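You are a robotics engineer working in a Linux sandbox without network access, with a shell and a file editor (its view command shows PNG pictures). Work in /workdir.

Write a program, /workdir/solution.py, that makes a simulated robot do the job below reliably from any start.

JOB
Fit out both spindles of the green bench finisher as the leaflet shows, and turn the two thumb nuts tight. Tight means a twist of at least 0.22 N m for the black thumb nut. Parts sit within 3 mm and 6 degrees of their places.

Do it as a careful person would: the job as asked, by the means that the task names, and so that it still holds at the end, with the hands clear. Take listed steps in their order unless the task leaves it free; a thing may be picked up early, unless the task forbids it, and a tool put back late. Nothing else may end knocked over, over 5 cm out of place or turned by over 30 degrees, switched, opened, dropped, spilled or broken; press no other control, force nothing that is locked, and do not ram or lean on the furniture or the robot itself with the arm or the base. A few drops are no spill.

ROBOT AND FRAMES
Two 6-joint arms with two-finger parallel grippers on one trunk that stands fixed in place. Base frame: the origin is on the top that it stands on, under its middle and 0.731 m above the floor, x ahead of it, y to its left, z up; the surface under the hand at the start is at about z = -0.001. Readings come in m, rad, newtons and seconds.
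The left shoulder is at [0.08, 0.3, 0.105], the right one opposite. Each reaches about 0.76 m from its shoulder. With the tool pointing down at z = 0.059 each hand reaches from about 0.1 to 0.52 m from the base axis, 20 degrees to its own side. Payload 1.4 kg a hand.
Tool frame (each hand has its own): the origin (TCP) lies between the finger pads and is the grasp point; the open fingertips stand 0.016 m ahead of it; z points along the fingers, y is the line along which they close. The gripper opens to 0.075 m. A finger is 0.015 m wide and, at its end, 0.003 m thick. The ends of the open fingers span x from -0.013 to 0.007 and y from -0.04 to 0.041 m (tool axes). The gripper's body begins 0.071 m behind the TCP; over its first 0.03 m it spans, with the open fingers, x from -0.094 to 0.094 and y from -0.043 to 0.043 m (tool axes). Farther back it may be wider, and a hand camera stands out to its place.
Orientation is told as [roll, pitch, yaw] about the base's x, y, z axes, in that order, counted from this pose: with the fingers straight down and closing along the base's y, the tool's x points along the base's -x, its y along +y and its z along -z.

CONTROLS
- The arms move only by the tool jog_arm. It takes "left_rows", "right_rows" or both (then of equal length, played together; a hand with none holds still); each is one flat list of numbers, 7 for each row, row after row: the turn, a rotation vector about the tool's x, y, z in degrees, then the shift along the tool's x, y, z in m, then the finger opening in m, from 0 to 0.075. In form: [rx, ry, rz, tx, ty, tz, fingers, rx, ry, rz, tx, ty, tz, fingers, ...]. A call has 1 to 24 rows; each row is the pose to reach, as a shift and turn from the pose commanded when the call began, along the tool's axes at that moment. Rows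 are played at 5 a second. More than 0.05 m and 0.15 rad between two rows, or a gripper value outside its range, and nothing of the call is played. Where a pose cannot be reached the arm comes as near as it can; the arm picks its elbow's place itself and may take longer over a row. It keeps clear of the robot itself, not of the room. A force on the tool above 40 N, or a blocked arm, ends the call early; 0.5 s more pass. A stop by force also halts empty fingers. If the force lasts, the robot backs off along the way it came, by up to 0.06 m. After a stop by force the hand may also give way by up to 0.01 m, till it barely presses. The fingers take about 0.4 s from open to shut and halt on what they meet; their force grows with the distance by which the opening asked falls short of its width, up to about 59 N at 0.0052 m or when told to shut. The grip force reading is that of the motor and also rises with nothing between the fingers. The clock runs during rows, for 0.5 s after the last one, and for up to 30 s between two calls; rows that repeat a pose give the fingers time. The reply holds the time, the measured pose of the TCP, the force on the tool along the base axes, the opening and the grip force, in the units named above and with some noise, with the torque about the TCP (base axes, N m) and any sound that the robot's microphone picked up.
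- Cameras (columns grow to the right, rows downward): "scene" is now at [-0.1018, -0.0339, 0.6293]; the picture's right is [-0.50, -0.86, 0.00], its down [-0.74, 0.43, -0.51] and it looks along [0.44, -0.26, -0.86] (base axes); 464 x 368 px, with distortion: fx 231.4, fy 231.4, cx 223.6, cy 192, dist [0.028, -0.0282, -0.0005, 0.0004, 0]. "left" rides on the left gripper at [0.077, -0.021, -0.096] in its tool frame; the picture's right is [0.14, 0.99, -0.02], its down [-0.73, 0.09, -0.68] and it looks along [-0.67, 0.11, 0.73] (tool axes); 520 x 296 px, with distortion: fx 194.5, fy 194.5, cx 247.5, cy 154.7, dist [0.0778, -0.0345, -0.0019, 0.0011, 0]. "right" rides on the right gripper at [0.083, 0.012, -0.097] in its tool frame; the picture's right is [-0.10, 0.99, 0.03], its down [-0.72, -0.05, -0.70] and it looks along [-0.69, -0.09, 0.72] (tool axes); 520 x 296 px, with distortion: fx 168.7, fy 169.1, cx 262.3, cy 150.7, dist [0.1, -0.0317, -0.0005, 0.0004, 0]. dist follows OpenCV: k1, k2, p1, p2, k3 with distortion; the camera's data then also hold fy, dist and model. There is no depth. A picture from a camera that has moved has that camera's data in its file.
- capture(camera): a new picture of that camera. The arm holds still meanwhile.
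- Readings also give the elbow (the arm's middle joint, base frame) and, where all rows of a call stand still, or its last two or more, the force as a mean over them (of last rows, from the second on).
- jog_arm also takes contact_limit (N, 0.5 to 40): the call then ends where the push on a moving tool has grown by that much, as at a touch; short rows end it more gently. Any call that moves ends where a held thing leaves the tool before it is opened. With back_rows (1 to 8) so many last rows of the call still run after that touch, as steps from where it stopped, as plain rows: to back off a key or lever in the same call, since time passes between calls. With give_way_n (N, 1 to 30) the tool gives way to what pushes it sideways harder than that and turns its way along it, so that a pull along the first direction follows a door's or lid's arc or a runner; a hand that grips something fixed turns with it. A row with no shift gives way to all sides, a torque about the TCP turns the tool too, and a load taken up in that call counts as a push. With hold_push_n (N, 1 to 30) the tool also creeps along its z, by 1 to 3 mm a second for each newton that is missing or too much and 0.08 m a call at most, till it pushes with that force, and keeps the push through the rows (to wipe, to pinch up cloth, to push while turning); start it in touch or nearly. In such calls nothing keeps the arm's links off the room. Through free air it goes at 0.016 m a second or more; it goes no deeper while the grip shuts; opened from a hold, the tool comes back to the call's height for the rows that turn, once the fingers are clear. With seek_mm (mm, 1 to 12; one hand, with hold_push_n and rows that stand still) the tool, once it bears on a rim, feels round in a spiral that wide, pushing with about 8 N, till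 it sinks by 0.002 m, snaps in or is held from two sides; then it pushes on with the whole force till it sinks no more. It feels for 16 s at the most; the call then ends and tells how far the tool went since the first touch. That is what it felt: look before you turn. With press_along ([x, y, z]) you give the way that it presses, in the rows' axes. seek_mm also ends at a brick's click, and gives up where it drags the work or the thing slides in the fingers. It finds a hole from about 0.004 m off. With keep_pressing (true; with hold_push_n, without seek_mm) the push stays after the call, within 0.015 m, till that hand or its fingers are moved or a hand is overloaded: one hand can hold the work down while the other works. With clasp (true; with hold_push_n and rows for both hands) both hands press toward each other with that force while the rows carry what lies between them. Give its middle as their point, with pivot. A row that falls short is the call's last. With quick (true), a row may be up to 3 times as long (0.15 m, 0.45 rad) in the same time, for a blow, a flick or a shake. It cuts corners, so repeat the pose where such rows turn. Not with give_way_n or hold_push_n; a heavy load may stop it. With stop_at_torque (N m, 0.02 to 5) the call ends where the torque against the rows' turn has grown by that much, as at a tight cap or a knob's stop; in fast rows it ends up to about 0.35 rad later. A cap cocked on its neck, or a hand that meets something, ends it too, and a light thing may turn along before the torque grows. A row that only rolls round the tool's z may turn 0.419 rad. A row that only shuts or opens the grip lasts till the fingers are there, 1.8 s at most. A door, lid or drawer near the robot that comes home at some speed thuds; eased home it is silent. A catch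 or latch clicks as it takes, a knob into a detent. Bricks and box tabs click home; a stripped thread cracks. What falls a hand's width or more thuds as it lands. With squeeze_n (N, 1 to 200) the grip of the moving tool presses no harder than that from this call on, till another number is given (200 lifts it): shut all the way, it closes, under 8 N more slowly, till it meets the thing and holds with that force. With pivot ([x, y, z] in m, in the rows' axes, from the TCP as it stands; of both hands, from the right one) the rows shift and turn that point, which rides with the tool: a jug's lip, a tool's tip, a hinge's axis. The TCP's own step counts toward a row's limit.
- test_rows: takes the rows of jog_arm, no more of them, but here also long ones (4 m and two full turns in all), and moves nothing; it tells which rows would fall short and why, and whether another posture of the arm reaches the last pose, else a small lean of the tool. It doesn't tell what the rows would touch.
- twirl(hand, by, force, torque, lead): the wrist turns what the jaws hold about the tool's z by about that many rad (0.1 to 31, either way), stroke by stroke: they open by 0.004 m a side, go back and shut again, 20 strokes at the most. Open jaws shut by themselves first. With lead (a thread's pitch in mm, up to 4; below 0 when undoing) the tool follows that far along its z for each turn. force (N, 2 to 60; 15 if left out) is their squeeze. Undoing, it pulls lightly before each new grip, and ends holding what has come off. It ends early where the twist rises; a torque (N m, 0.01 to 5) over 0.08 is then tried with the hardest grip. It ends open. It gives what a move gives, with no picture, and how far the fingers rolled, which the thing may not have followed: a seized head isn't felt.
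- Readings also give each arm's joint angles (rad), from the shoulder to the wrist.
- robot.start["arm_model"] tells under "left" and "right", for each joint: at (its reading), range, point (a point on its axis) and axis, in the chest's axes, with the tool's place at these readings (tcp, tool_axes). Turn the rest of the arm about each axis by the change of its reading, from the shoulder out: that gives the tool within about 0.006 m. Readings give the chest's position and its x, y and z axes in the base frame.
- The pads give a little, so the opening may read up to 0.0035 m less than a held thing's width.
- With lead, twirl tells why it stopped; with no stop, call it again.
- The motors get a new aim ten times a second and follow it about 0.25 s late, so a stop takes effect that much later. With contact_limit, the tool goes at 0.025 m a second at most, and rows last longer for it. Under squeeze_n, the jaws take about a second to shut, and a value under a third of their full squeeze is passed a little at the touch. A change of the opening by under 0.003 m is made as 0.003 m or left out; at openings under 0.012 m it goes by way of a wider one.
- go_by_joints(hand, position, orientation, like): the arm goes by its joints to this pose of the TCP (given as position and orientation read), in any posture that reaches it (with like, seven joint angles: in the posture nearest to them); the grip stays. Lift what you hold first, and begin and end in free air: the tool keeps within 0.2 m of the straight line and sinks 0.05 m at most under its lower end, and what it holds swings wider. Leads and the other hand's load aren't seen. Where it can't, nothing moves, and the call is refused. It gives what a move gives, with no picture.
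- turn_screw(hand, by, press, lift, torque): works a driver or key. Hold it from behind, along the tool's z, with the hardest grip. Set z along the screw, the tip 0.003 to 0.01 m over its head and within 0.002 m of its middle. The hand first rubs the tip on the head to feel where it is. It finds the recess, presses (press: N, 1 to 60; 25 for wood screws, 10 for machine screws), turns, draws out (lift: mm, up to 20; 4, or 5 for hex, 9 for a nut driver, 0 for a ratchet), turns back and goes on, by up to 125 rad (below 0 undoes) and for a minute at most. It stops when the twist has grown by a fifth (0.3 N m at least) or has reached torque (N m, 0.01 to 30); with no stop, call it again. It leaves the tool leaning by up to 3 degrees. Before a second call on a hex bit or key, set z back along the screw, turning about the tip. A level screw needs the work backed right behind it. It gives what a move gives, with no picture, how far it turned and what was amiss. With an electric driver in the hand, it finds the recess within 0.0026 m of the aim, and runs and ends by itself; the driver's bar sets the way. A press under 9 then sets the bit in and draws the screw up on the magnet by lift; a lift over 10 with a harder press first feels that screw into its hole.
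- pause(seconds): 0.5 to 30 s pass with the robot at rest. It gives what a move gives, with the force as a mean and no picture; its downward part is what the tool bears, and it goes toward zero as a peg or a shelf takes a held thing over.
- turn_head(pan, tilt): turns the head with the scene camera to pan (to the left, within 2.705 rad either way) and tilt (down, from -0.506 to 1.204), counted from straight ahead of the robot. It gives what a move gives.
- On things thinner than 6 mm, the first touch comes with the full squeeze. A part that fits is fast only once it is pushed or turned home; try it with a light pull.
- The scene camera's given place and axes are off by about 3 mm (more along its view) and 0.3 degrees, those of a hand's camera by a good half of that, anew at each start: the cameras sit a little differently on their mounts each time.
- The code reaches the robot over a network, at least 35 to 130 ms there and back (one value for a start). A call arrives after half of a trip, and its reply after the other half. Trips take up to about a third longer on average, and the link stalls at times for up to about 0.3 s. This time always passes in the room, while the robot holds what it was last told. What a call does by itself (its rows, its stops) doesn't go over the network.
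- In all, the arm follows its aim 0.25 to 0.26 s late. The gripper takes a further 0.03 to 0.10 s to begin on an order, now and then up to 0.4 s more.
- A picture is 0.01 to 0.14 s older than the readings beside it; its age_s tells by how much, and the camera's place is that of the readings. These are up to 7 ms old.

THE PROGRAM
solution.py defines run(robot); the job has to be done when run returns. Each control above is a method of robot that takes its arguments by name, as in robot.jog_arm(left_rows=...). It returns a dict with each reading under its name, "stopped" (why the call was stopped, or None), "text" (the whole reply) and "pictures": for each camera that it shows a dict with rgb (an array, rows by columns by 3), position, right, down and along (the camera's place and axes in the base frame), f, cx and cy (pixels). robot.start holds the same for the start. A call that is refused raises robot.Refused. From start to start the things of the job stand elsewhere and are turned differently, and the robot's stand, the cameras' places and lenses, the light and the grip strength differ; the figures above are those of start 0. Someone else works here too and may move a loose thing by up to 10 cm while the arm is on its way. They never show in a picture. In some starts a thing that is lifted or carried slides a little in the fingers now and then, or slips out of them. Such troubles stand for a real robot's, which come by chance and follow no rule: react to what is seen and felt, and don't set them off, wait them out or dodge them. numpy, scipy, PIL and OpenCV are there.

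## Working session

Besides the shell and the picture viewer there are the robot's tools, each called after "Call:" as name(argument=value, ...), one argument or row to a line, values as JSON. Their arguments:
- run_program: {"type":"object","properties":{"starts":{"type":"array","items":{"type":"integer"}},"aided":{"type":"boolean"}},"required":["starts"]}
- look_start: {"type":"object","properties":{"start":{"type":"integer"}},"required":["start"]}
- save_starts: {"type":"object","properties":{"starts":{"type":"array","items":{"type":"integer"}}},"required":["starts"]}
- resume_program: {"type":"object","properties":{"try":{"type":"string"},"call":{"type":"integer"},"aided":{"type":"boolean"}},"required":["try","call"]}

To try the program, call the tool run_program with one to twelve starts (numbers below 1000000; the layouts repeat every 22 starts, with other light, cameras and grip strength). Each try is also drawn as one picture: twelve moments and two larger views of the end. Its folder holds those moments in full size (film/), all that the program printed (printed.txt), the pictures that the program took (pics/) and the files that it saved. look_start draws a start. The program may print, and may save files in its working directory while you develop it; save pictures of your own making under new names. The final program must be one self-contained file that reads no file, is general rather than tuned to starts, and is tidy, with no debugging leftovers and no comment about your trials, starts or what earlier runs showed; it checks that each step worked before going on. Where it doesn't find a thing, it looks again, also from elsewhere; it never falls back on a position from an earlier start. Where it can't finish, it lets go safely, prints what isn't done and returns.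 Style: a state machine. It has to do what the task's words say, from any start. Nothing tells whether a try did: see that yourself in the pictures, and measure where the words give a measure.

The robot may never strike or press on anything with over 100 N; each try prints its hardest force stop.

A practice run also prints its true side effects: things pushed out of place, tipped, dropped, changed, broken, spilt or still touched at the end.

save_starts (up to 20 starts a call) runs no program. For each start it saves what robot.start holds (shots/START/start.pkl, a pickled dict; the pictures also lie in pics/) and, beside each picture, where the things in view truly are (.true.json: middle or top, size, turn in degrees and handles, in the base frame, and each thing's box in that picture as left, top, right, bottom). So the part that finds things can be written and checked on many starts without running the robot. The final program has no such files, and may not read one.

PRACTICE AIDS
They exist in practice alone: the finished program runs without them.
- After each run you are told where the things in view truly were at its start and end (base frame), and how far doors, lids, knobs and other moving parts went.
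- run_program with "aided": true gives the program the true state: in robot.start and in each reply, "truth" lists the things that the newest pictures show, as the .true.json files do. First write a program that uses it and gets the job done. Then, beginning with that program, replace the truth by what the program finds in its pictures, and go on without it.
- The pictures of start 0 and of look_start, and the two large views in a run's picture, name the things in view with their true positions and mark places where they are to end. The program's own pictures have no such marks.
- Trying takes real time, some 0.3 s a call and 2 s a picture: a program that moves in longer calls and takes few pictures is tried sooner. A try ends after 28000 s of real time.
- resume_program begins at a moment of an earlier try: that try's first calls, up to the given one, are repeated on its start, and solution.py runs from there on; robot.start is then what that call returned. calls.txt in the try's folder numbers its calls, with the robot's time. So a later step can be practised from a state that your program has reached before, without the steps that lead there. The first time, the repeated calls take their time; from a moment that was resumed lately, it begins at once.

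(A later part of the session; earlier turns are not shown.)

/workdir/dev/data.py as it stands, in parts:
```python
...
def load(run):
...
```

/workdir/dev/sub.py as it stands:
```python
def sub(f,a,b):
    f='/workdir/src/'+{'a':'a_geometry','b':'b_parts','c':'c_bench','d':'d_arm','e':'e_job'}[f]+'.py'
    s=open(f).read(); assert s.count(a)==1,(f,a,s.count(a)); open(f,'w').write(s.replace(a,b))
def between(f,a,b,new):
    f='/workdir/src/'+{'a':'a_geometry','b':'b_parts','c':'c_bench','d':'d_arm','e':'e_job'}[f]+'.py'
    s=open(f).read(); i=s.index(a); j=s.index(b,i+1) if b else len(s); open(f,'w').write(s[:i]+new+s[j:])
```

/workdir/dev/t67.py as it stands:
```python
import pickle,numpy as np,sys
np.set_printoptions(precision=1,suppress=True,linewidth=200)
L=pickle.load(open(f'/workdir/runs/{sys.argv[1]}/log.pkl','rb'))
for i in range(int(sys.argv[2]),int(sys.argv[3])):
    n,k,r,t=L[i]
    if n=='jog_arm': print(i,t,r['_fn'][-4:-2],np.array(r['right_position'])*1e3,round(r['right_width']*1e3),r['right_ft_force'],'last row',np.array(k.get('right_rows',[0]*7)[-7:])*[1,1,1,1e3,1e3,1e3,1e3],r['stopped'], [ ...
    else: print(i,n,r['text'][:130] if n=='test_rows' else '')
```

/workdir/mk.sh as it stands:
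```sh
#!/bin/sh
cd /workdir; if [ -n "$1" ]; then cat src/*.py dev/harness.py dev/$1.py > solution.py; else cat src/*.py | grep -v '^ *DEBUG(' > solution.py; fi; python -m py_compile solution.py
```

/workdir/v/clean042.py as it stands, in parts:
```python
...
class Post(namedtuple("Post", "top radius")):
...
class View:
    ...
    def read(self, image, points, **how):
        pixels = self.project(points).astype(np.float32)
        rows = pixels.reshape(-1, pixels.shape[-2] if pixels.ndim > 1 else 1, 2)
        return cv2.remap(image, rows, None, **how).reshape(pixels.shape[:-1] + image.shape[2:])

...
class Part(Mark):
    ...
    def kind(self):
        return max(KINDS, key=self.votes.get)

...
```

```bash
cd /workdir; cat src/d_arm.py
```

```text
# ---------------------------------------------------------------- moving an arm

WIDE = 0.075
AMPLE = 0.03
SHOULDER, ELBOW = 1, 2
LEVERS = np.array([0.45, 0.45, 0.4, 0.33, 0.33, 0.3])


class Load(namedtuple("Load", "kind top axis")):
    """A part in the fingers, with the middle of its top face and its upward axis in tool axes."""

    @property
    def lean(self):
        return np.arctan2(-self.axis[0], -self.axis[2])


class Trouble(Exception):
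    """A step did not work as planned."""


class Arm:
    """Drives one soft arm by its joint angles, making up for the joints' friction."""

    FRICTION = np.array([0.006, 0.021, 0.018, 0.024, 0.018, 0.017])

    def __init__(self, robot, hand):
        self.robot, self.hand = robot, hand
        self.rig = Rig(robot.start, hand)
        self.chain = self.rig.chain
        self.q = self.aim = self.chain.inverse(*read_pose(robot.start, hand))
        self.opening, self.width = WIDE, robot.start[hand + "_width"]
        self.sense = np.zeros(6)
        self.rest = self.chain.posture([0.3 if hand == "left" else -0.1, 0.19, 0.26, 0, 0.5, 0])
        self.load = None
        self.twist = 0.0
        self.aim_known = self.surveyed = False

    def pose(self):
        return self.rig.pose(self.q, self.sense)

    def place_of(self, point, q=None):
        position, turn = self.rig.pose(self.q if q is None else q, self.sense)
        return position + turn @ point

    def reach(self, point, place, turn):
        """The angles that bring a point in tool axes to a place, with these tool axes."""
        return self.rig.angles(place - apply(turn, point), turn)

    def azimuth(self, place):
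        return np.arctan2(place[1] - self.chain.base[1], place[0] - self.chain.base[0])

    def rows(self, aims):
        """Joint angles in the form that the robot takes."""
        (origin, axes), (position, turn) = self.chain.forward(self.aim), self.chain.forward(aims)
        numbers = [np.degrees(rotvec(axes.T @ turn)), (position - origin) @ axes, np.full(len(aims), self.opening)]
        return {self.hand + "_rows": np.column_stack(numbers).ravel().tolist()}

    def in_short_steps(self, aims):
        """The same way, with no step longer than a row may be."""
        position, turn = self.chain.forward(aims)
        cuts = np.maximum(norm(np.diff(position, axis=0), axis=1) / 0.046,
                          norm(rotvec(turn[1:] @ turn[:-1].transpose(0, 2, 1)), axis=1) / 0.14).astype(int)
        pieces = [np.linspace(a, b, count + 2)[1:] for a, b, count in zip(aims, aims[1:], cuts)]
        return self.in_short_steps(np.vstack([aims[0], *pieces])) if cuts.any() else aims

    def stand_off(self, aims):
        """The robot bars some poses of a folded arm: moves these outward by the least that it accepts."""
        if aims[:, ELBOW].max() < 1.85:
            return aims
        position, turn = self.chain.forward(aims)
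        for _ in range(10):
            barred = re.search(r"short: row ([\d, ]+) \(.*robot's body", self.robot.test_rows(**self.rows(aims))["text"])
            if not barred:
                break
            rows = [int(number) - 1 for number in barred[1].split(",")]
            position[rows] += 0.002 * rot(2, aims[rows, 0])[..., 0]
            aims, self.aim_known = self.chain.inverse(position, turn), False
        return aims

    def play(self, aims, opening=None, **options):
        """Commands these joint angles one after the other; returns why the robot stopped, if it did."""
        if np.isnan(aims).any():
            raise Trouble(f"the {self.hand} arm is too short")
        self.opening = self.opening if opening is None else float(np.clip(opening, 0, WIDE))
        aims = np.vstack([self.aim, np.clip(aims, self.chain.low + 0.004, self.chain.high - 0.004)])
        aims = self.in_short_steps(aims)[1:]
        for first in range(0, len(aims), 24):
            rows = self.stand_off(aims[first:first + 24])
            reply = self.robot.jog_arm(**self.rows(rows), **options)
            q = self.chain.inverse(*read_pose(reply, self.hand))
            far = np.ptp(np.vstack([self.aim, rows]), axis=0) > 4 * self.FRICTION
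            self.sense = np.clip(np.where(far, rows[-1] - q, self.sense * 0.003 + q - self.q) / 0.003, -1, 1)
            self.q, self.width = q, reply[self.hand + "_width"]
            self.twist = reply[self.hand + "_wrist_torque"][2]
            self.aim = rows[-1]
            if reply["stopped"] or "out of reach" in reply["text"]:
                self.aim, self.aim_known = q, False
                return reply["stopped"] or "short of its aim"
        return None

    def renew_aim(self):
        """After a stop the commanded pose is only roughly known: commands the present one anew, if there is room."""
        if not self.aim_known:
            position, turn = self.chain.forward(self.q)
            with contextlib.suppress(self.robot.Refused):
                reply = self.robot.go_by_joints(hand=self.hand, position=position.tolist(),
                                                orientation=Rotation.from_matrix(turn @ DOWN).as_euler("xyz").tolist())
                self.aim, self.aim_known = self.q, not reply["stopped"]
                self.q = self.chain.inverse(*read_pose(reply, self.hand))

    def leading(self, path):
        """The commands that drag the joints along a path against their friction."""
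        aims, aim, expected = [], self.aim, self.q
        for q in path:
            moving = np.abs(q - expected) > 0.002
            aim = np.where(moving, q + np.sign(q - expected) * self.FRICTION, aim)
            expected = np.where(moving, q, expected)
            aims.append(aim)
        return aims

    def command(self, aims, opening=None):
        stopped = self.play(aims, opening)
        if stopped:
            raise Trouble(f"the {self.hand} arm was {stopped}")

    def follow(self, path, opening=None):
        self.command(self.leading([*path, path[-1]]), opening)

    def lift(self, height):
        """Raises the hand straight up from wherever it is, leaning it outward as far as its wrist needs."""
        position, turn = self.chain.forward(self.q)
        path = [self.q]
        while position[2] < height:
            position = position + UP * 0.01
            q = self.chain.inverse(position, turn)
            while q[3] > self.chain.high[3] - 0.04:
                tip = rot(2, q[0]) @ rot(1, -0.01) @ rot(2, -q[0])
                pivot = np.array([*position[:2], max(0.19, position[2])])
                position, turn = pivot + tip @ (position - pivot), tip @ turn
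                q = self.chain.inverse(position, turn)
            path.append(q)
        self.follow(path)

    def nudge(self, change, least):
        """Moves the joints a little; a joint that sticks is pulled harder at each try."""
        way = np.sign(change) * (np.abs(change) > least)
        pull = np.clip((self.aim - self.q) * way, 0.8 * self.FRICTION, 3 * self.FRICTION)
        if way.any():
            self.command([np.where(way, self.q + way * pull + change, self.aim)] * 2)

    def settle(self, goal, within=0.002, tries=5):
        """Corrects the joints in free air until the tool is where the angles `goal` put it."""
        for _ in range(tries):
            if norm(self.chain.forward(goal)[0] - self.chain.forward(self.q)[0]) < within and np.abs(goal - self.q).max() < 0.02:
                break
            self.nudge(0.8 * (goal - self.q), [0.002, 0.004, 0.004, 0.006, 0.006, 0.01])

    def rates(self, point):
        """How fast a point in tool axes moves with each joint."""
        return (self.place_of(point, self.q + 1e-4 * np.eye(6)) - self.place_of(point)) / 1e-4

    def landing(self, point, level):
        """The angles at which a point in tool axes meets a nearby level when the shoulder alone moves."""
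        return self.q + np.eye(6)[SHOULDER] * (level - self.place_of(point)[2]) / self.rates(point)[SHOULDER, 2]

    def dip(self, point, level):
        """Brings a point in tool axes to a nearby level by the shoulder alone, while friction holds the other joints."""
        rows = int(abs(level - self.place_of(point)[2]) / 0.003) + 2
        self.follow(np.linspace(self.q, self.landing(point, level), rows)[1:])

    def take_aim(self, point, target, within=0.0005):
        """Swings the wrist until a point in tool axes will land on `target`."""
        for _ in range(6):
            if norm(self.place_of(point, self.landing(point, target[2])) - target) < within:
                break
            change = np.zeros(6)
            change[3:5] = np.linalg.solve(self.rates(point)[[3, 4, SHOULDER]].T, target - self.place_of(point))[:2]
            self.nudge(np.clip(0.7 * change, -0.04, 0.04), 2.5 * within)

    def grip(self, opening, **options):
        return self.play([self.aim] * 3, opening, **options)


class Planner:
    """Keeps an arm, and what it holds, clear of everything on the bench."""

    def __init__(self, bench, arms):
        self.bench, self.arms = bench, arms
        self.random = np.random.default_rng(0)

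    def obstacles(self, arm, but_parts=(), but_side=None):
        """All that one arm has to keep clear of while the other one rests."""
        bench = self.bench
        found = [bench.body(), bench.leaflet, bench.rack, bench.clutter, *bench.bounds(),
                 Post(UP * 0.12, 0.058), Post(UP * 0.75, 0.035)]
        for other in self.arms.values():
            found.append(Box(other.chain.base * [1, 1, 0], np.eye(3), np.array([0.039, 0.106, 0.018])))
            if other is not arm:
                found += [Post(point + UP * 0.06, 0.08) for point in other.chain.skeleton(other.rest)[0]]
        for side in {0, 1} - {but_side}:
            found += bench.stack(side) + [Post(bench.spindle(side), 0.008)]
        for part in bench.loose():
            if part not in but_parts:
                found += bench.shape(part.kind, bench.top(part))
        return found + [Post(bench.top(part), part.kind.radius) for part in bench.fallen if part.present and part not in but_parts]

    def hand_spheres(self, arm, opening, load):
        """Spheres (x, y, z, radius) in tool axes that cover the gripper, its camera and its load."""
        camera = arm.rig.eye + arm.rig.eye_axes @ [0.007, 0.012, -0.016]
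        points = gripper_clouds(opening)
        if load:
            rim = unit(np.cross(load.axis, spokes(16))) * self.bench.scale
            points += [load.top + rim * load.kind.radius - load.axis * load.kind.height * self.bench.scale * share
                       for share in (0.4, 1.0)]
        return np.vstack([np.pad(np.vstack(points), ((0, 0), (0, 1))), [[*camera, 0.022]],
                          np.linspace([-0.01, 0, -0.12, 0.009], [camera[0], camera[1], -0.12, 0.009], 7),
                          np.linspace([-0.08, -0.02, -0.1, 0.016], [-0.08, 0.02, -0.1, 0.016], 3),
                          np.linspace([-0.044, 0, -0.11, 0.034], [-0.044, 0, -0.18, 0.034], 4)])

    @staticmethod
    def link_spheres(arm, q):
        """Middles of spheres of radius 0.04 along the upper arm, the cranked forearm and the wrist's motor."""
        shoulder, elbow, wrist, neck, _ = np.moveaxis(arm.chain.skeleton(q)[0], -2, 0)
        crank = elbow + rot(2, q[:, 0]) @ rot(1, q[:, 1:3].sum(axis=1)) @ [-0.055, 0, 0.014]
        motor = neck + rot(2, q[:, 0]) @ rot(1, q[:, 1:4].sum(axis=1)) @ [-0.07, 0, 0]
        corners = [shoulder, elbow, crank, wrist, neck, motor]
        return np.concatenate([np.linspace(a, b, count + 1, axis=1)[:, 1:]
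                               for a, b, count in zip(corners, corners[1:], (5, 2, 6, 3, 3))], axis=1)[:, 2:]

    def clearance(self, arm, q, obstacles, opening=None, load=None):
        """For each row of joint angles, the least gap to the obstacles, counted up to AMPLE."""
        spheres = self.hand_spheres(arm, arm.width if opening is None else opening, load)
        q = np.nan_to_num(q)
        position, turn = arm.rig.pose(q)
        hand = position[:, None] + spheres[:, :3] @ turn.transpose(0, 2, 1)
        links = self.link_spheres(arm, q)
        points = np.concatenate([hand, links], axis=1)
        radii = np.pad(spheres[:, 3], (0, links.shape[1]), constant_values=0.04)
        may_touch = np.pad(np.clip(spheres[:, 2] + 0.02, 0, 0.02), (0, links.shape[1]))
        gaps = np.minimum(points[..., 2] - self.bench.table + may_touch - radii, AMPLE)
        low = points[..., 2] - radii < self.bench.table + 0.045 + AMPLE
        low_points, low_radii = points[low], np.broadcast_to(radii, low.shape)[low]
        for obstacle in obstacles:
            near = obstacle.distance(points[:, ::-3]).min(axis=1) < AMPLE + 0.08
            if isinstance(obstacle, Post) and obstacle.top[2] < self.bench.table + 0.045 and near.any():
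                gaps[low] = np.minimum(gaps[low], obstacle.distance(low_points) - low_radii)
            else:
                gaps[near] = np.minimum(gaps[near], obstacle.distance(points[near]) - radii)
        return np.minimum(gaps.min(axis=1), self.own_clearance(arm, q, spheres))

    @staticmethod
    def own_clearance(arm, q, spheres):
        """The gap between the hand and the space round its own foot and upper arm that the robot keeps it from."""
        joints, turn = arm.chain.skeleton(q)
        hand = joints[:, 4:] + spheres[:, :3] @ turn.transpose(0, 2, 1)
        foot = Box(arm.chain.base * [1, 1, 0], np.eye(3), np.array([0.015, 0.083, 0.047])).distance(hand) - 0.021
        upper, reach = unit(joints[:, 1:2] - joints[:, :1]), hand - joints[:, :1]
        beside = norm(reach - upper * np.maximum(np.sum(reach * upper, axis=2, keepdims=True), 0), axis=2) - 0.042
        return np.min(np.minimum(foot, beside) - spheres[:, 3], axis=1)

    def level_ways(self, arm, goal):
        """Ways within the joints' ranges on which a load stays level, the shortest and lowest first."""
        first, last, count = arm.chain.polar(arm.q), arm.chain.polar(goal), 1500
        shares = np.sort(np.clip(self.random.uniform(-0.5, 1.5, (count, 3, 3)), 0, 1), axis=1)[..., [0, 0, 1, 2, 0, 0]]
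        detours = self.random.normal([0, -0.01, 0.04, 0, 0, 0], [0.25, 0.06, 0.04, 0.2, 0, 0], (count, 3, 6))
        vias = shares * (last - first) + detours * np.linspace(0, 1, count)[:, None, None]
        corners = first + np.concatenate([0 * vias[:, :1], vias, 0 * vias[:, :1] + last - first], axis=1)
        polar = np.linspace(corners[:, :-1], corners[:, 1:], 8, axis=2).reshape(count, -1, 6)
        ways = arm.chain.posture(polar)
        slack = arm.chain.slack(ways)
        good = slack.min(axis=1) >= min(0.02, slack[0, 0], slack[0, -1]) - 0.005
        cost = np.sum(norm(np.diff(ways[good], axis=1) * LEVERS, axis=2) * (0.15 + polar[good, 1:, 2]), axis=1)
        return ways[good][np.argsort(cost)[:400]]

    def any_ways(self, arm, goal):
        """Ways by the joints, with ever wider detours."""
        shares = np.sort(np.clip(self.random.uniform(-0.4, 1.4, (200, 2, 1)), 0.03, 0.97), axis=1)
        detours = self.random.normal([0, -0.5, -0.1, 0.1, 0, 0], [0.15, 0.3, 0.3, 0.3, 0.2, 0.3], (200, 2, 6))
        vias = arm.q + shares * (goal - arm.q) + detours * np.minimum(np.arange(200) / 30, 1)[:, None, None]
        vias = np.clip(vias, arm.chain.low + 0.03, arm.chain.high - 0.03)
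        vias[..., SHOULDER] = np.maximum(vias[..., SHOULDER], -0.75)
        return [np.vstack([arm.q, pair, goal]) for pair in vias]

    def route(self, arm, goal, opening):
        """Joint angles, row by row, that lead freely to `goal`, slower where there is little room."""
        obstacles = self.obstacles(arm)
        ends = self.clearance(arm, np.array([arm.q, goal]), obstacles, opening, arm.load) - 0.003
        for ways, margin in itertools.product([self.level_ways, self.any_ways][not arm.load:], (0.022, 0.012)):
            for corners in ways(arm, goal):
                lengths = np.cumsum(norm(np.diff(corners, axis=0, prepend=corners[:1]) * LEVERS, axis=1) + 1e-6)
                along = np.linspace(0, lengths[-1], int(lengths[-1] / 0.015) + 3)
                path = resample(corners, lengths, along)
                wanted = np.minimum(margin, np.minimum(ends[0] + 0.08 * along, ends[1] + 0.08 * along[::-1]))
                if (self.clearance(arm, path[::5], obstacles, opening, arm.load) >= wanted[::5]).all():
                    room = self.clearance(arm, path, obstacles, opening, arm.load)
                    if (room >= wanted).all():
                        pace = np.clip(2 * ndimage.minimum_filter1d(room, 5), 0.012, 0.032 if arm.load else 0.045)
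                        rows = np.cumsum(np.diff(along, prepend=0) / pace)
                        return resample(path, rows, np.linspace(0, rows[-1], int(rows[-1]) + 2)[1:])
        raise Trouble("no free way for the arm")

    def travel(self, arm, goal, opening=None):
        arm.renew_aim()
        arm.follow(self.route(arm, goal, opening), opening)
```

```bash
cd /workdir; t(){ python dev/t67.py "$@" | sed 's/\["right joints.*//' | cut -c1-190; }; t 042_start4019 383 392; echo; t 042_start4019 420 440 | tail -12; echo; t 042_start4016 268 277; echo;  t 042_start4019 776 791; python - <<'E'
import cv2,numpy as np,pickle
L=pickle.load(open('/workdir/runs/042_start4019/log.pkl','rb'))
ims=[]
for i,(n,k,r,t) in enumerate(L):
  if n=='capture' and (370<i<=440 or 791<i<860):
    im=r['pictures']['right']['rgb'][...,::-1]
    im=cv2.resize(im[70:190,200:320],None,fx=3,fy=3,interpolation=cv2.INTER_CUBIC)
    im=(255*(im/255.)**.6).astype(np.uint8)
    cv2.putText(im,str(i)+t,(5,15),0,.5,(0,255,255),1);ims.append(im)
while len(ims)%4: ims.append(ims[0]*0)
cv2.imwrite('/workdir/v/a.png',np.vstack([np.hstack(ims[i:i+4]) for i in range(0,len(ims),4)]))
E
```

```text
383 thread ['take_aim', 'nudge'] [403.5 -69.7 219.4] 22 [4.6, 3.8, 3.3] last row [-0.1  0.3 -0.   0.8  0.4 -0.2  0. ] None 
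384 thread ['take_aim', 'nudge'] [404.2 -70.6 220.2] 22 [4.5, 4.1, 2.3] last row [-0.1  0.3 -0.   0.8  0.3 -0.2  0. ] None 
385 thread ['dip', 'follow'] [405.9 -68.1 204.3] 22 [-1.9, -3.1, -1.3] last row [ -3.9  -1.7  -1.8 -10.   -7.5  29.1   0. ] None 
386 thread ['lower', 'follow'] [405.8 -69.  189.7] 22 [3.2, 6.2, 3.2] last row [ 6.1  0.5  1.6 -0.7 -0.9  1.   0. ] None 
387 slide_down ['lower', 'follow'] [404.1 -68.4 164.9] 22 [-3.0, -3.6, -1.3] last row [ -0.6   1.8  -0.7 -12.7   0.9  29.4   0. ] stopped in row 5 (right hand): the force on the tool passed 
388 recover_at_spindle ['recover_at_spindle', 'recover'] [404.1 -68.4 164.8] 22 [-2.7, -3.4, -2.1] last row [0. 0. 0. 0. 0. 0. 0.] None 
389 go_by_joints 
390 recover_at_spindle ['back_out', 'follow'] [402.8 -71.9 226.7] 22 [-4.6, -5.1, -4.5] last row [ -1.6  -2.3   1.1  25.2  -0.3 -51.3   0. ] None 
391 set_down ['travel', 'follow'] [283.4 -57.4  87.8] 22 [-2.7, -6.5, -2.3] last row [ -22.9    0.6   51.4 -162.7   36.    80.5    0. ] None 

428 thread ['take_aim', 'nudge'] [406.9 -72.  219.1] 23 [2.5, 2.6, 0.5] last row [ 1.7  0.8  0.7  3.3 -6.7 -0.7  0. ] None 
429 thread ['take_aim', 'nudge'] [407.3 -72.3 219.1] 23 [2.4, 3.1, 0.9] last row [ 0.1  0.1  0.   0.2 -0.5 -0.   0. ] None 
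430 thread ['take_aim', 'nudge'] [407.4 -72.4 219.1] 23 [1.1, 1.3, -0.4] last row [ 0.1  0.1  0.1  0.2 -0.5 -0.   0. ] None 
431 thread ['dip', 'follow'] [409.9 -68.8 205.8] 23 [-3.0, -2.4, 0.1] last row [ -4.   -1.8  -1.7 -10.4  -5.7  30.5   0. ] None 
432 thread ['lower', 'follow'] [408.2 -71.2 197. ] 23 [3.1, 5.2, 4.2] last row [ 2.8  3.  -0.6  1.6  8.8 -4.1  0. ] None 
433 slide_down ['lower', 'follow'] [408.2 -72.4 195.5] 23 [-0.8, 3.0, 11.7] last row [  0.6  -1.8   2.5 -14.6   2.2  28.    0. ] None 
434 slide_down ['lower', 'follow'] [406.4 -71.7 195.9] 23 [-2.4, 3.5, 11.5] last row [-0.4  5.8 -0.6 -0.5 -0.2 -2.   0. ] None 
435 slide_down ['lower', 'follow'] [408.8 -70.2 164.8] 23 [1.7, 4.5, 2.9] last row [ 0.4 -9.7 -1.4  1.  -1.5  3.6  0. ] None 
436 slide_down ['lower', 'follow'] [408.8 -70.1 157.2] 23 [0.0, 1.5, 6.1] last row [-2.  -1.   1.3 -7.6  0.7 22.4  0. ] None 
437 slide_down ['slide_down', 'let_go'] [408.4 -69.4 158.1] 37 [0.8, -0.3, 0.6] last row [ 0.   0.   0.   0.   0.   0.  37.3] None 
438 slide_down ['back_out', 'follow'] [410.3 -73.8 227.3] 37 [-4.5, -5.2, -5.0] last row [ -1.4   5.7  -2.1  29.    2.4 -76.5  37.3] None 
439 verify ['travel', 'follow'] [410.6 -70.  232. ] 37 [2.2, 0.1, -0.6] last row [  4.3   1.8   3.2   4.3  -6.  -16.9  37.3] None 

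268 thread ['take_aim', 'nudge'] [373.8 -97.7 222.4] 23 [4.2, 0.3, 2.0] last row [-0.1  0.  -0.   0.2  0.4 -0.   0. ] None 
269 thread ['dip', 'follow'] [377.8 -95.4 208.9] 23 [-1.2, -1.0, 1.7] last row [ 4.4 -1.8  1.8 -9.2  7.6 29.9  0. ] None 
270 thread ['lower', 'follow'] [375.8 -97.3 199.4] 23 [5.2, 2.5, 3.4] last row [-3.8  4.2 -3.3 -0.9 -8.1 -7.7  0. ] None 
271 slide_down ['lower', 'follow'] [376.6 -97.9 166.5] 23 [6.0, 2.4, 2.7] last row [  0.   -0.    2.  -13.4   0.1  27.8   0. ] None 
272 slide_down ['lower', 'follow'] [375.6 -97.8 134.1] 23 [-1.4, 0.4, 1.8] last row [  2.   -0.8  -1.  -20.   -1.8  42.3   0. ] None 
273 slide_down ['lower', 'follow'] [375.9 -97.8 115.5] 23 [0.7, 0.0, 3.5] last row [ 0.  -0.   2.  -8.8  0.6 18.2  0. ] None 
274 slide_down ['slide_down', 'let_go'] [378.2 -95.8 119.4] 39 [0.9, 0.1, 0.2] last row [ 0.   0.   0.   0.   0.   0.  38.7] stopped in row 1 (right hand): the force on the tool passed its l
275 slide_down ['back_out', 'follow'] [374.2 -99.5 226.2] 39 [-6.6, -1.2, -4.8] last row [   1.7   -2.6   -0.4   42.1    1.2 -100.    38.7] None 
276 go_by_joints 

776 run_nut_down ['run_nut_down', 'grip_nut'] [410.7 -72.7 204. ] 31 [-5.4, -2.2, -0.1] last row [0. 0. 0. 0. 0. 0. 0.] None 
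777 run_nut_down ['run', 'drive'] [410.5 -68.3 205.2] 31 [7.6, 2.4, 5.3] last row [11.1 -0.6 13.2 -4.8 -0.2 -6.5  0. ] None 
778 run_nut_down ['run', 'drive'] [421.4 -60.7 210.7] 0 [0.6, -1.2, 0.6] last row [48.   2.  77.8  2.6  3.7  7.2  0. ] stopped in row 6 (right hand): the held thing left the tool; the comman
779 run_nut_down ['drive', 'run_nut_down'] [421.6 -60.8 210.6] 47 [0.2, 0.3, 0.4] last row [ 0.   0.   0.   0.   0.   0.  47.1] None 
780 go_by_joints 
781 run_nut_down ['run_nut_down', 'follow'] [406.4 -71.1 203.1] 47 [-7.7, -2.3, -4.9] last row [-16.1   5.5 -23.6  20.1  -2.6  -1.3  47.1] None 
782 tighten ['tighten', 'follow'] [411.4 -71.9 198.6] 47 [6.8, 2.6, 3.1] last row [ 7.2 -2.   8.  -5.2  0.4 -6.8 47.1] None 
783 tighten ['tighten', 'follow'] [411.7 -71.1 199.6] 47 [8.2, 1.8, 4.2] last row [ 1.5 -0.1  2.5 -0.1  0.1 -0.1 47.1] None 
784 tighten ['tighten', 'follow'] [410.3 -71.8 198.3] 47 [6.0, 1.6, 3.5] last row [ 1.5 -0.1  2.5 -0.1  0.1 -0.1 47.1] None 
785 tighten ['tighten', 'grip_nut'] [409.4 -70.7 198.1] 32 [6.5, 1.9, 3.8] last row [0. 0. 0. 0. 0. 0. 0.] None 
786 tighten ['drive', 'tighten'] [409.4 -70.8 198.2] 32 [7.8, 1.8, 4.1] last row [ 1.  -0.   1.7 -0.1  0.1 -0.1  0. ] None 
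787 tighten ['drive', 'tighten'] [409.4 -70.7 198.3] 32 [8.2, 1.3, 3.5] last row [ 1.  -0.   1.7 -0.1  0.1 -0.1  0. ] None 
788 tighten ['drive', 'tighten'] [409.3 -70.6 198.3] 32 [8.1, 1.0, 4.2] last row [ 1.  -0.   1.7 -0.1  0.1 -0.   0. ] None 
789 tighten ['run', 'drive'] [409.3 -70.6 198.3] 32 [6.5, 2.0, 2.8] last row [-1.2  0.  -2.   0.1 -0.1  0.1  0. ] None 
790 tighten ['drive', 'tighten'] [409.3 -70.6 198.3] 47 [6.4, 2.6, 3.2] last row [ 0.   0.   0.   0.   0.   0.  47.1] None Traceback (most recent call last):
  File "<stdin>", line 6, in <module>
KeyError: 'right'
```

View /workdir/v/a.png

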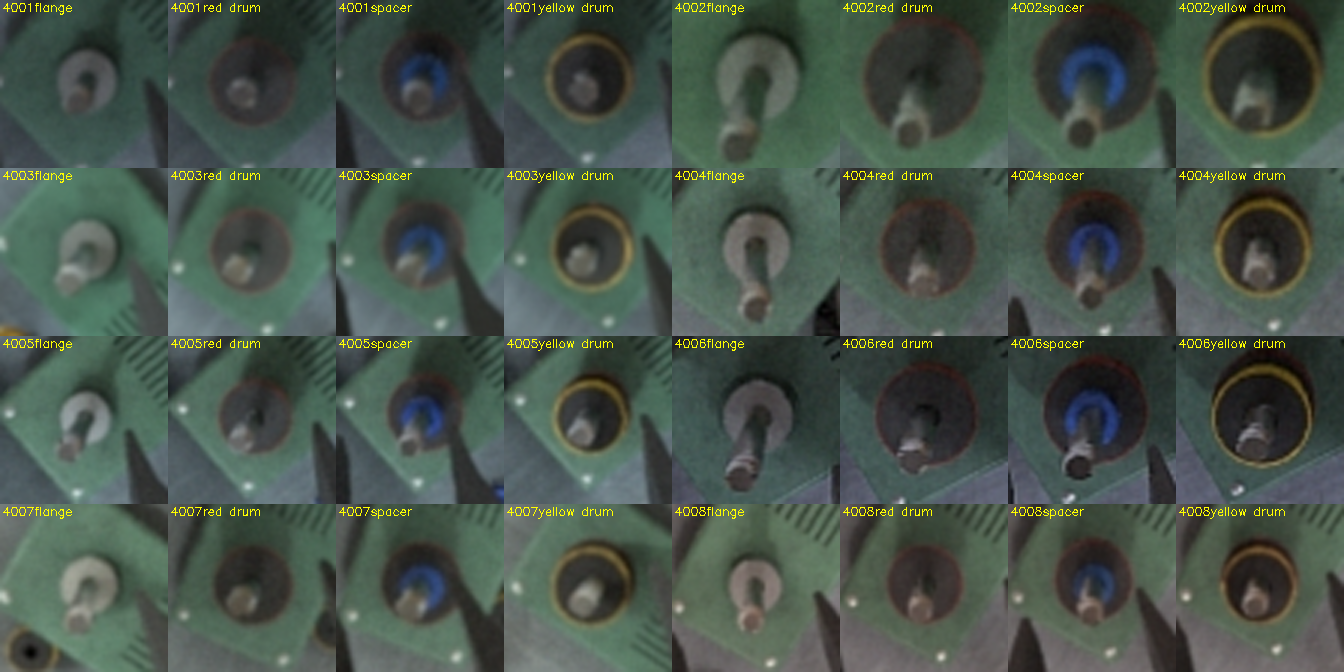

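```bash
cd /workdir; python - <<'E'
import cv2,numpy as np,pickle,glob,re
L=pickle.load(open('/workdir/runs/042_start4019/log.pkl','rb'))
ims=[]
for i,(n,k,r,t) in enumerate(L):
  if n=='capture' and (791<i<860) and 'right' in r['pictures']:
    im=r['pictures']['right']['rgb'][...,::-1]
    im=cv2.resize(im[70:190,200:320],None,fx=3,fy=3,interpolation=cv2.INTER_CUBIC)
    im=(255*(im/255.)**.6).astype(np.uint8)
    cv2.putText(im,str(i)+t,(5,15),0,.5,(0,255,255),1);ims.append(im)
while len(ims)%4: ims.append(ims[0]*0)
cv2.imwrite('/workdir/v/a.png',np.vstack([np.hstack(ims[i:i+4]) for i in range(0,len(ims),4)]))
n=0
for d in sorted(glob.glob('runs/0[234]*_start*/log.pkl')):
    if int(d[5:8])<23: continue
    L=pickle.load(open(d,'rb'));n+=len(L)
    for i,(_,k,r,t) in enumerate(L):
        s=r.get('stopped')
        if s and ('force' in s or 'block' in s): print(d[5:-8],i,t,r['_fn'][-4:-2],re.findall(r'at (\d+) N',s) or s[:100])
print(n)
E
```

```text
037_start3011 255 feel_spindle ['feel_spindle', 'let_go'] ['41']
042_start4016 274 slide_down ['slide_down', 'let_go'] ['40']
042_start4019 387 slide_down ['lower', 'follow'] ['52']
42381
```

View /workdir/v/a.png

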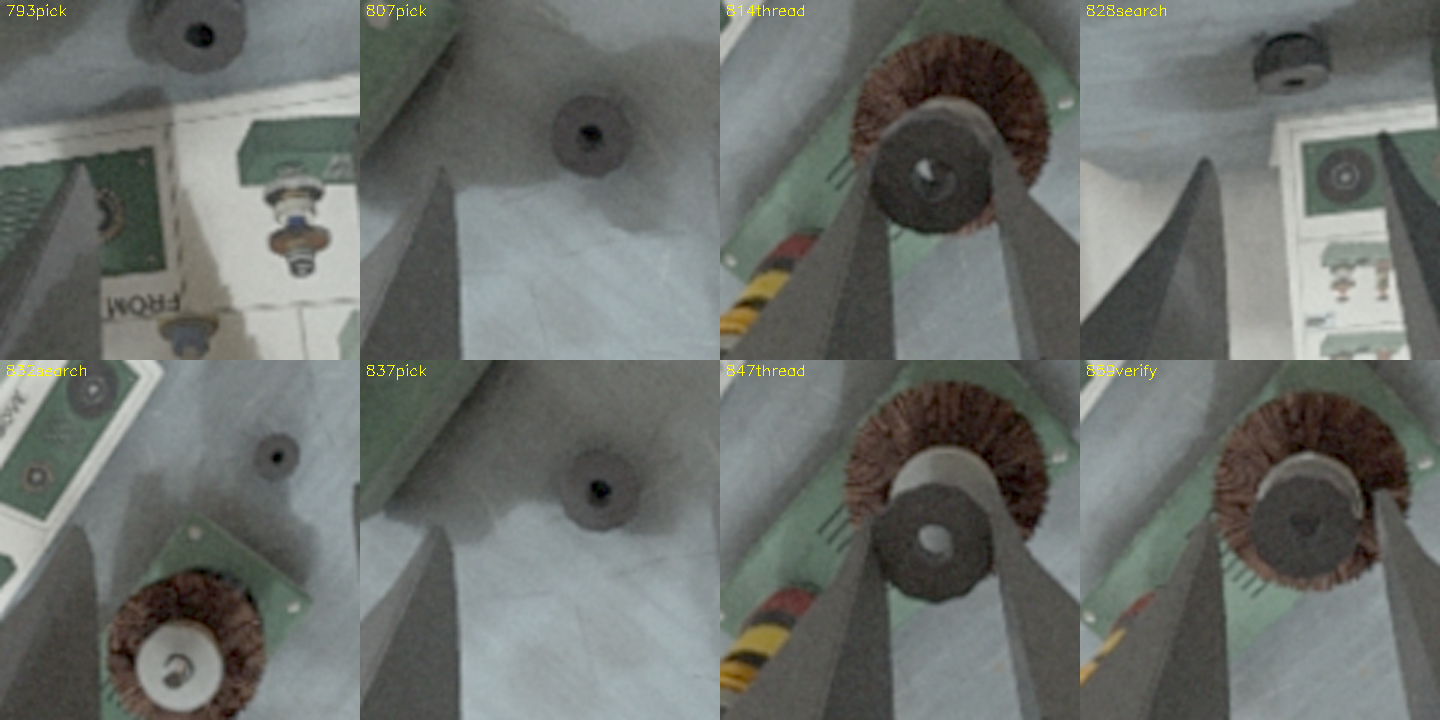

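```bash
cd /workdir; python - <<'E'
exec(open('/workdir/dev/sub.py').read())
sub('d','''        return found + [Post(bench.top(part), part.kind.radius) for part in bench.fallen if part.present and part not in but_parts]
''','''        fallen = [part for part in bench.fallen if part.present and part not in but_parts]
        return found + [Post(bench.top(part), part.kind.radius) for part in fallen]
''')
E
./mk.sh full
```

```text
(no output)
```

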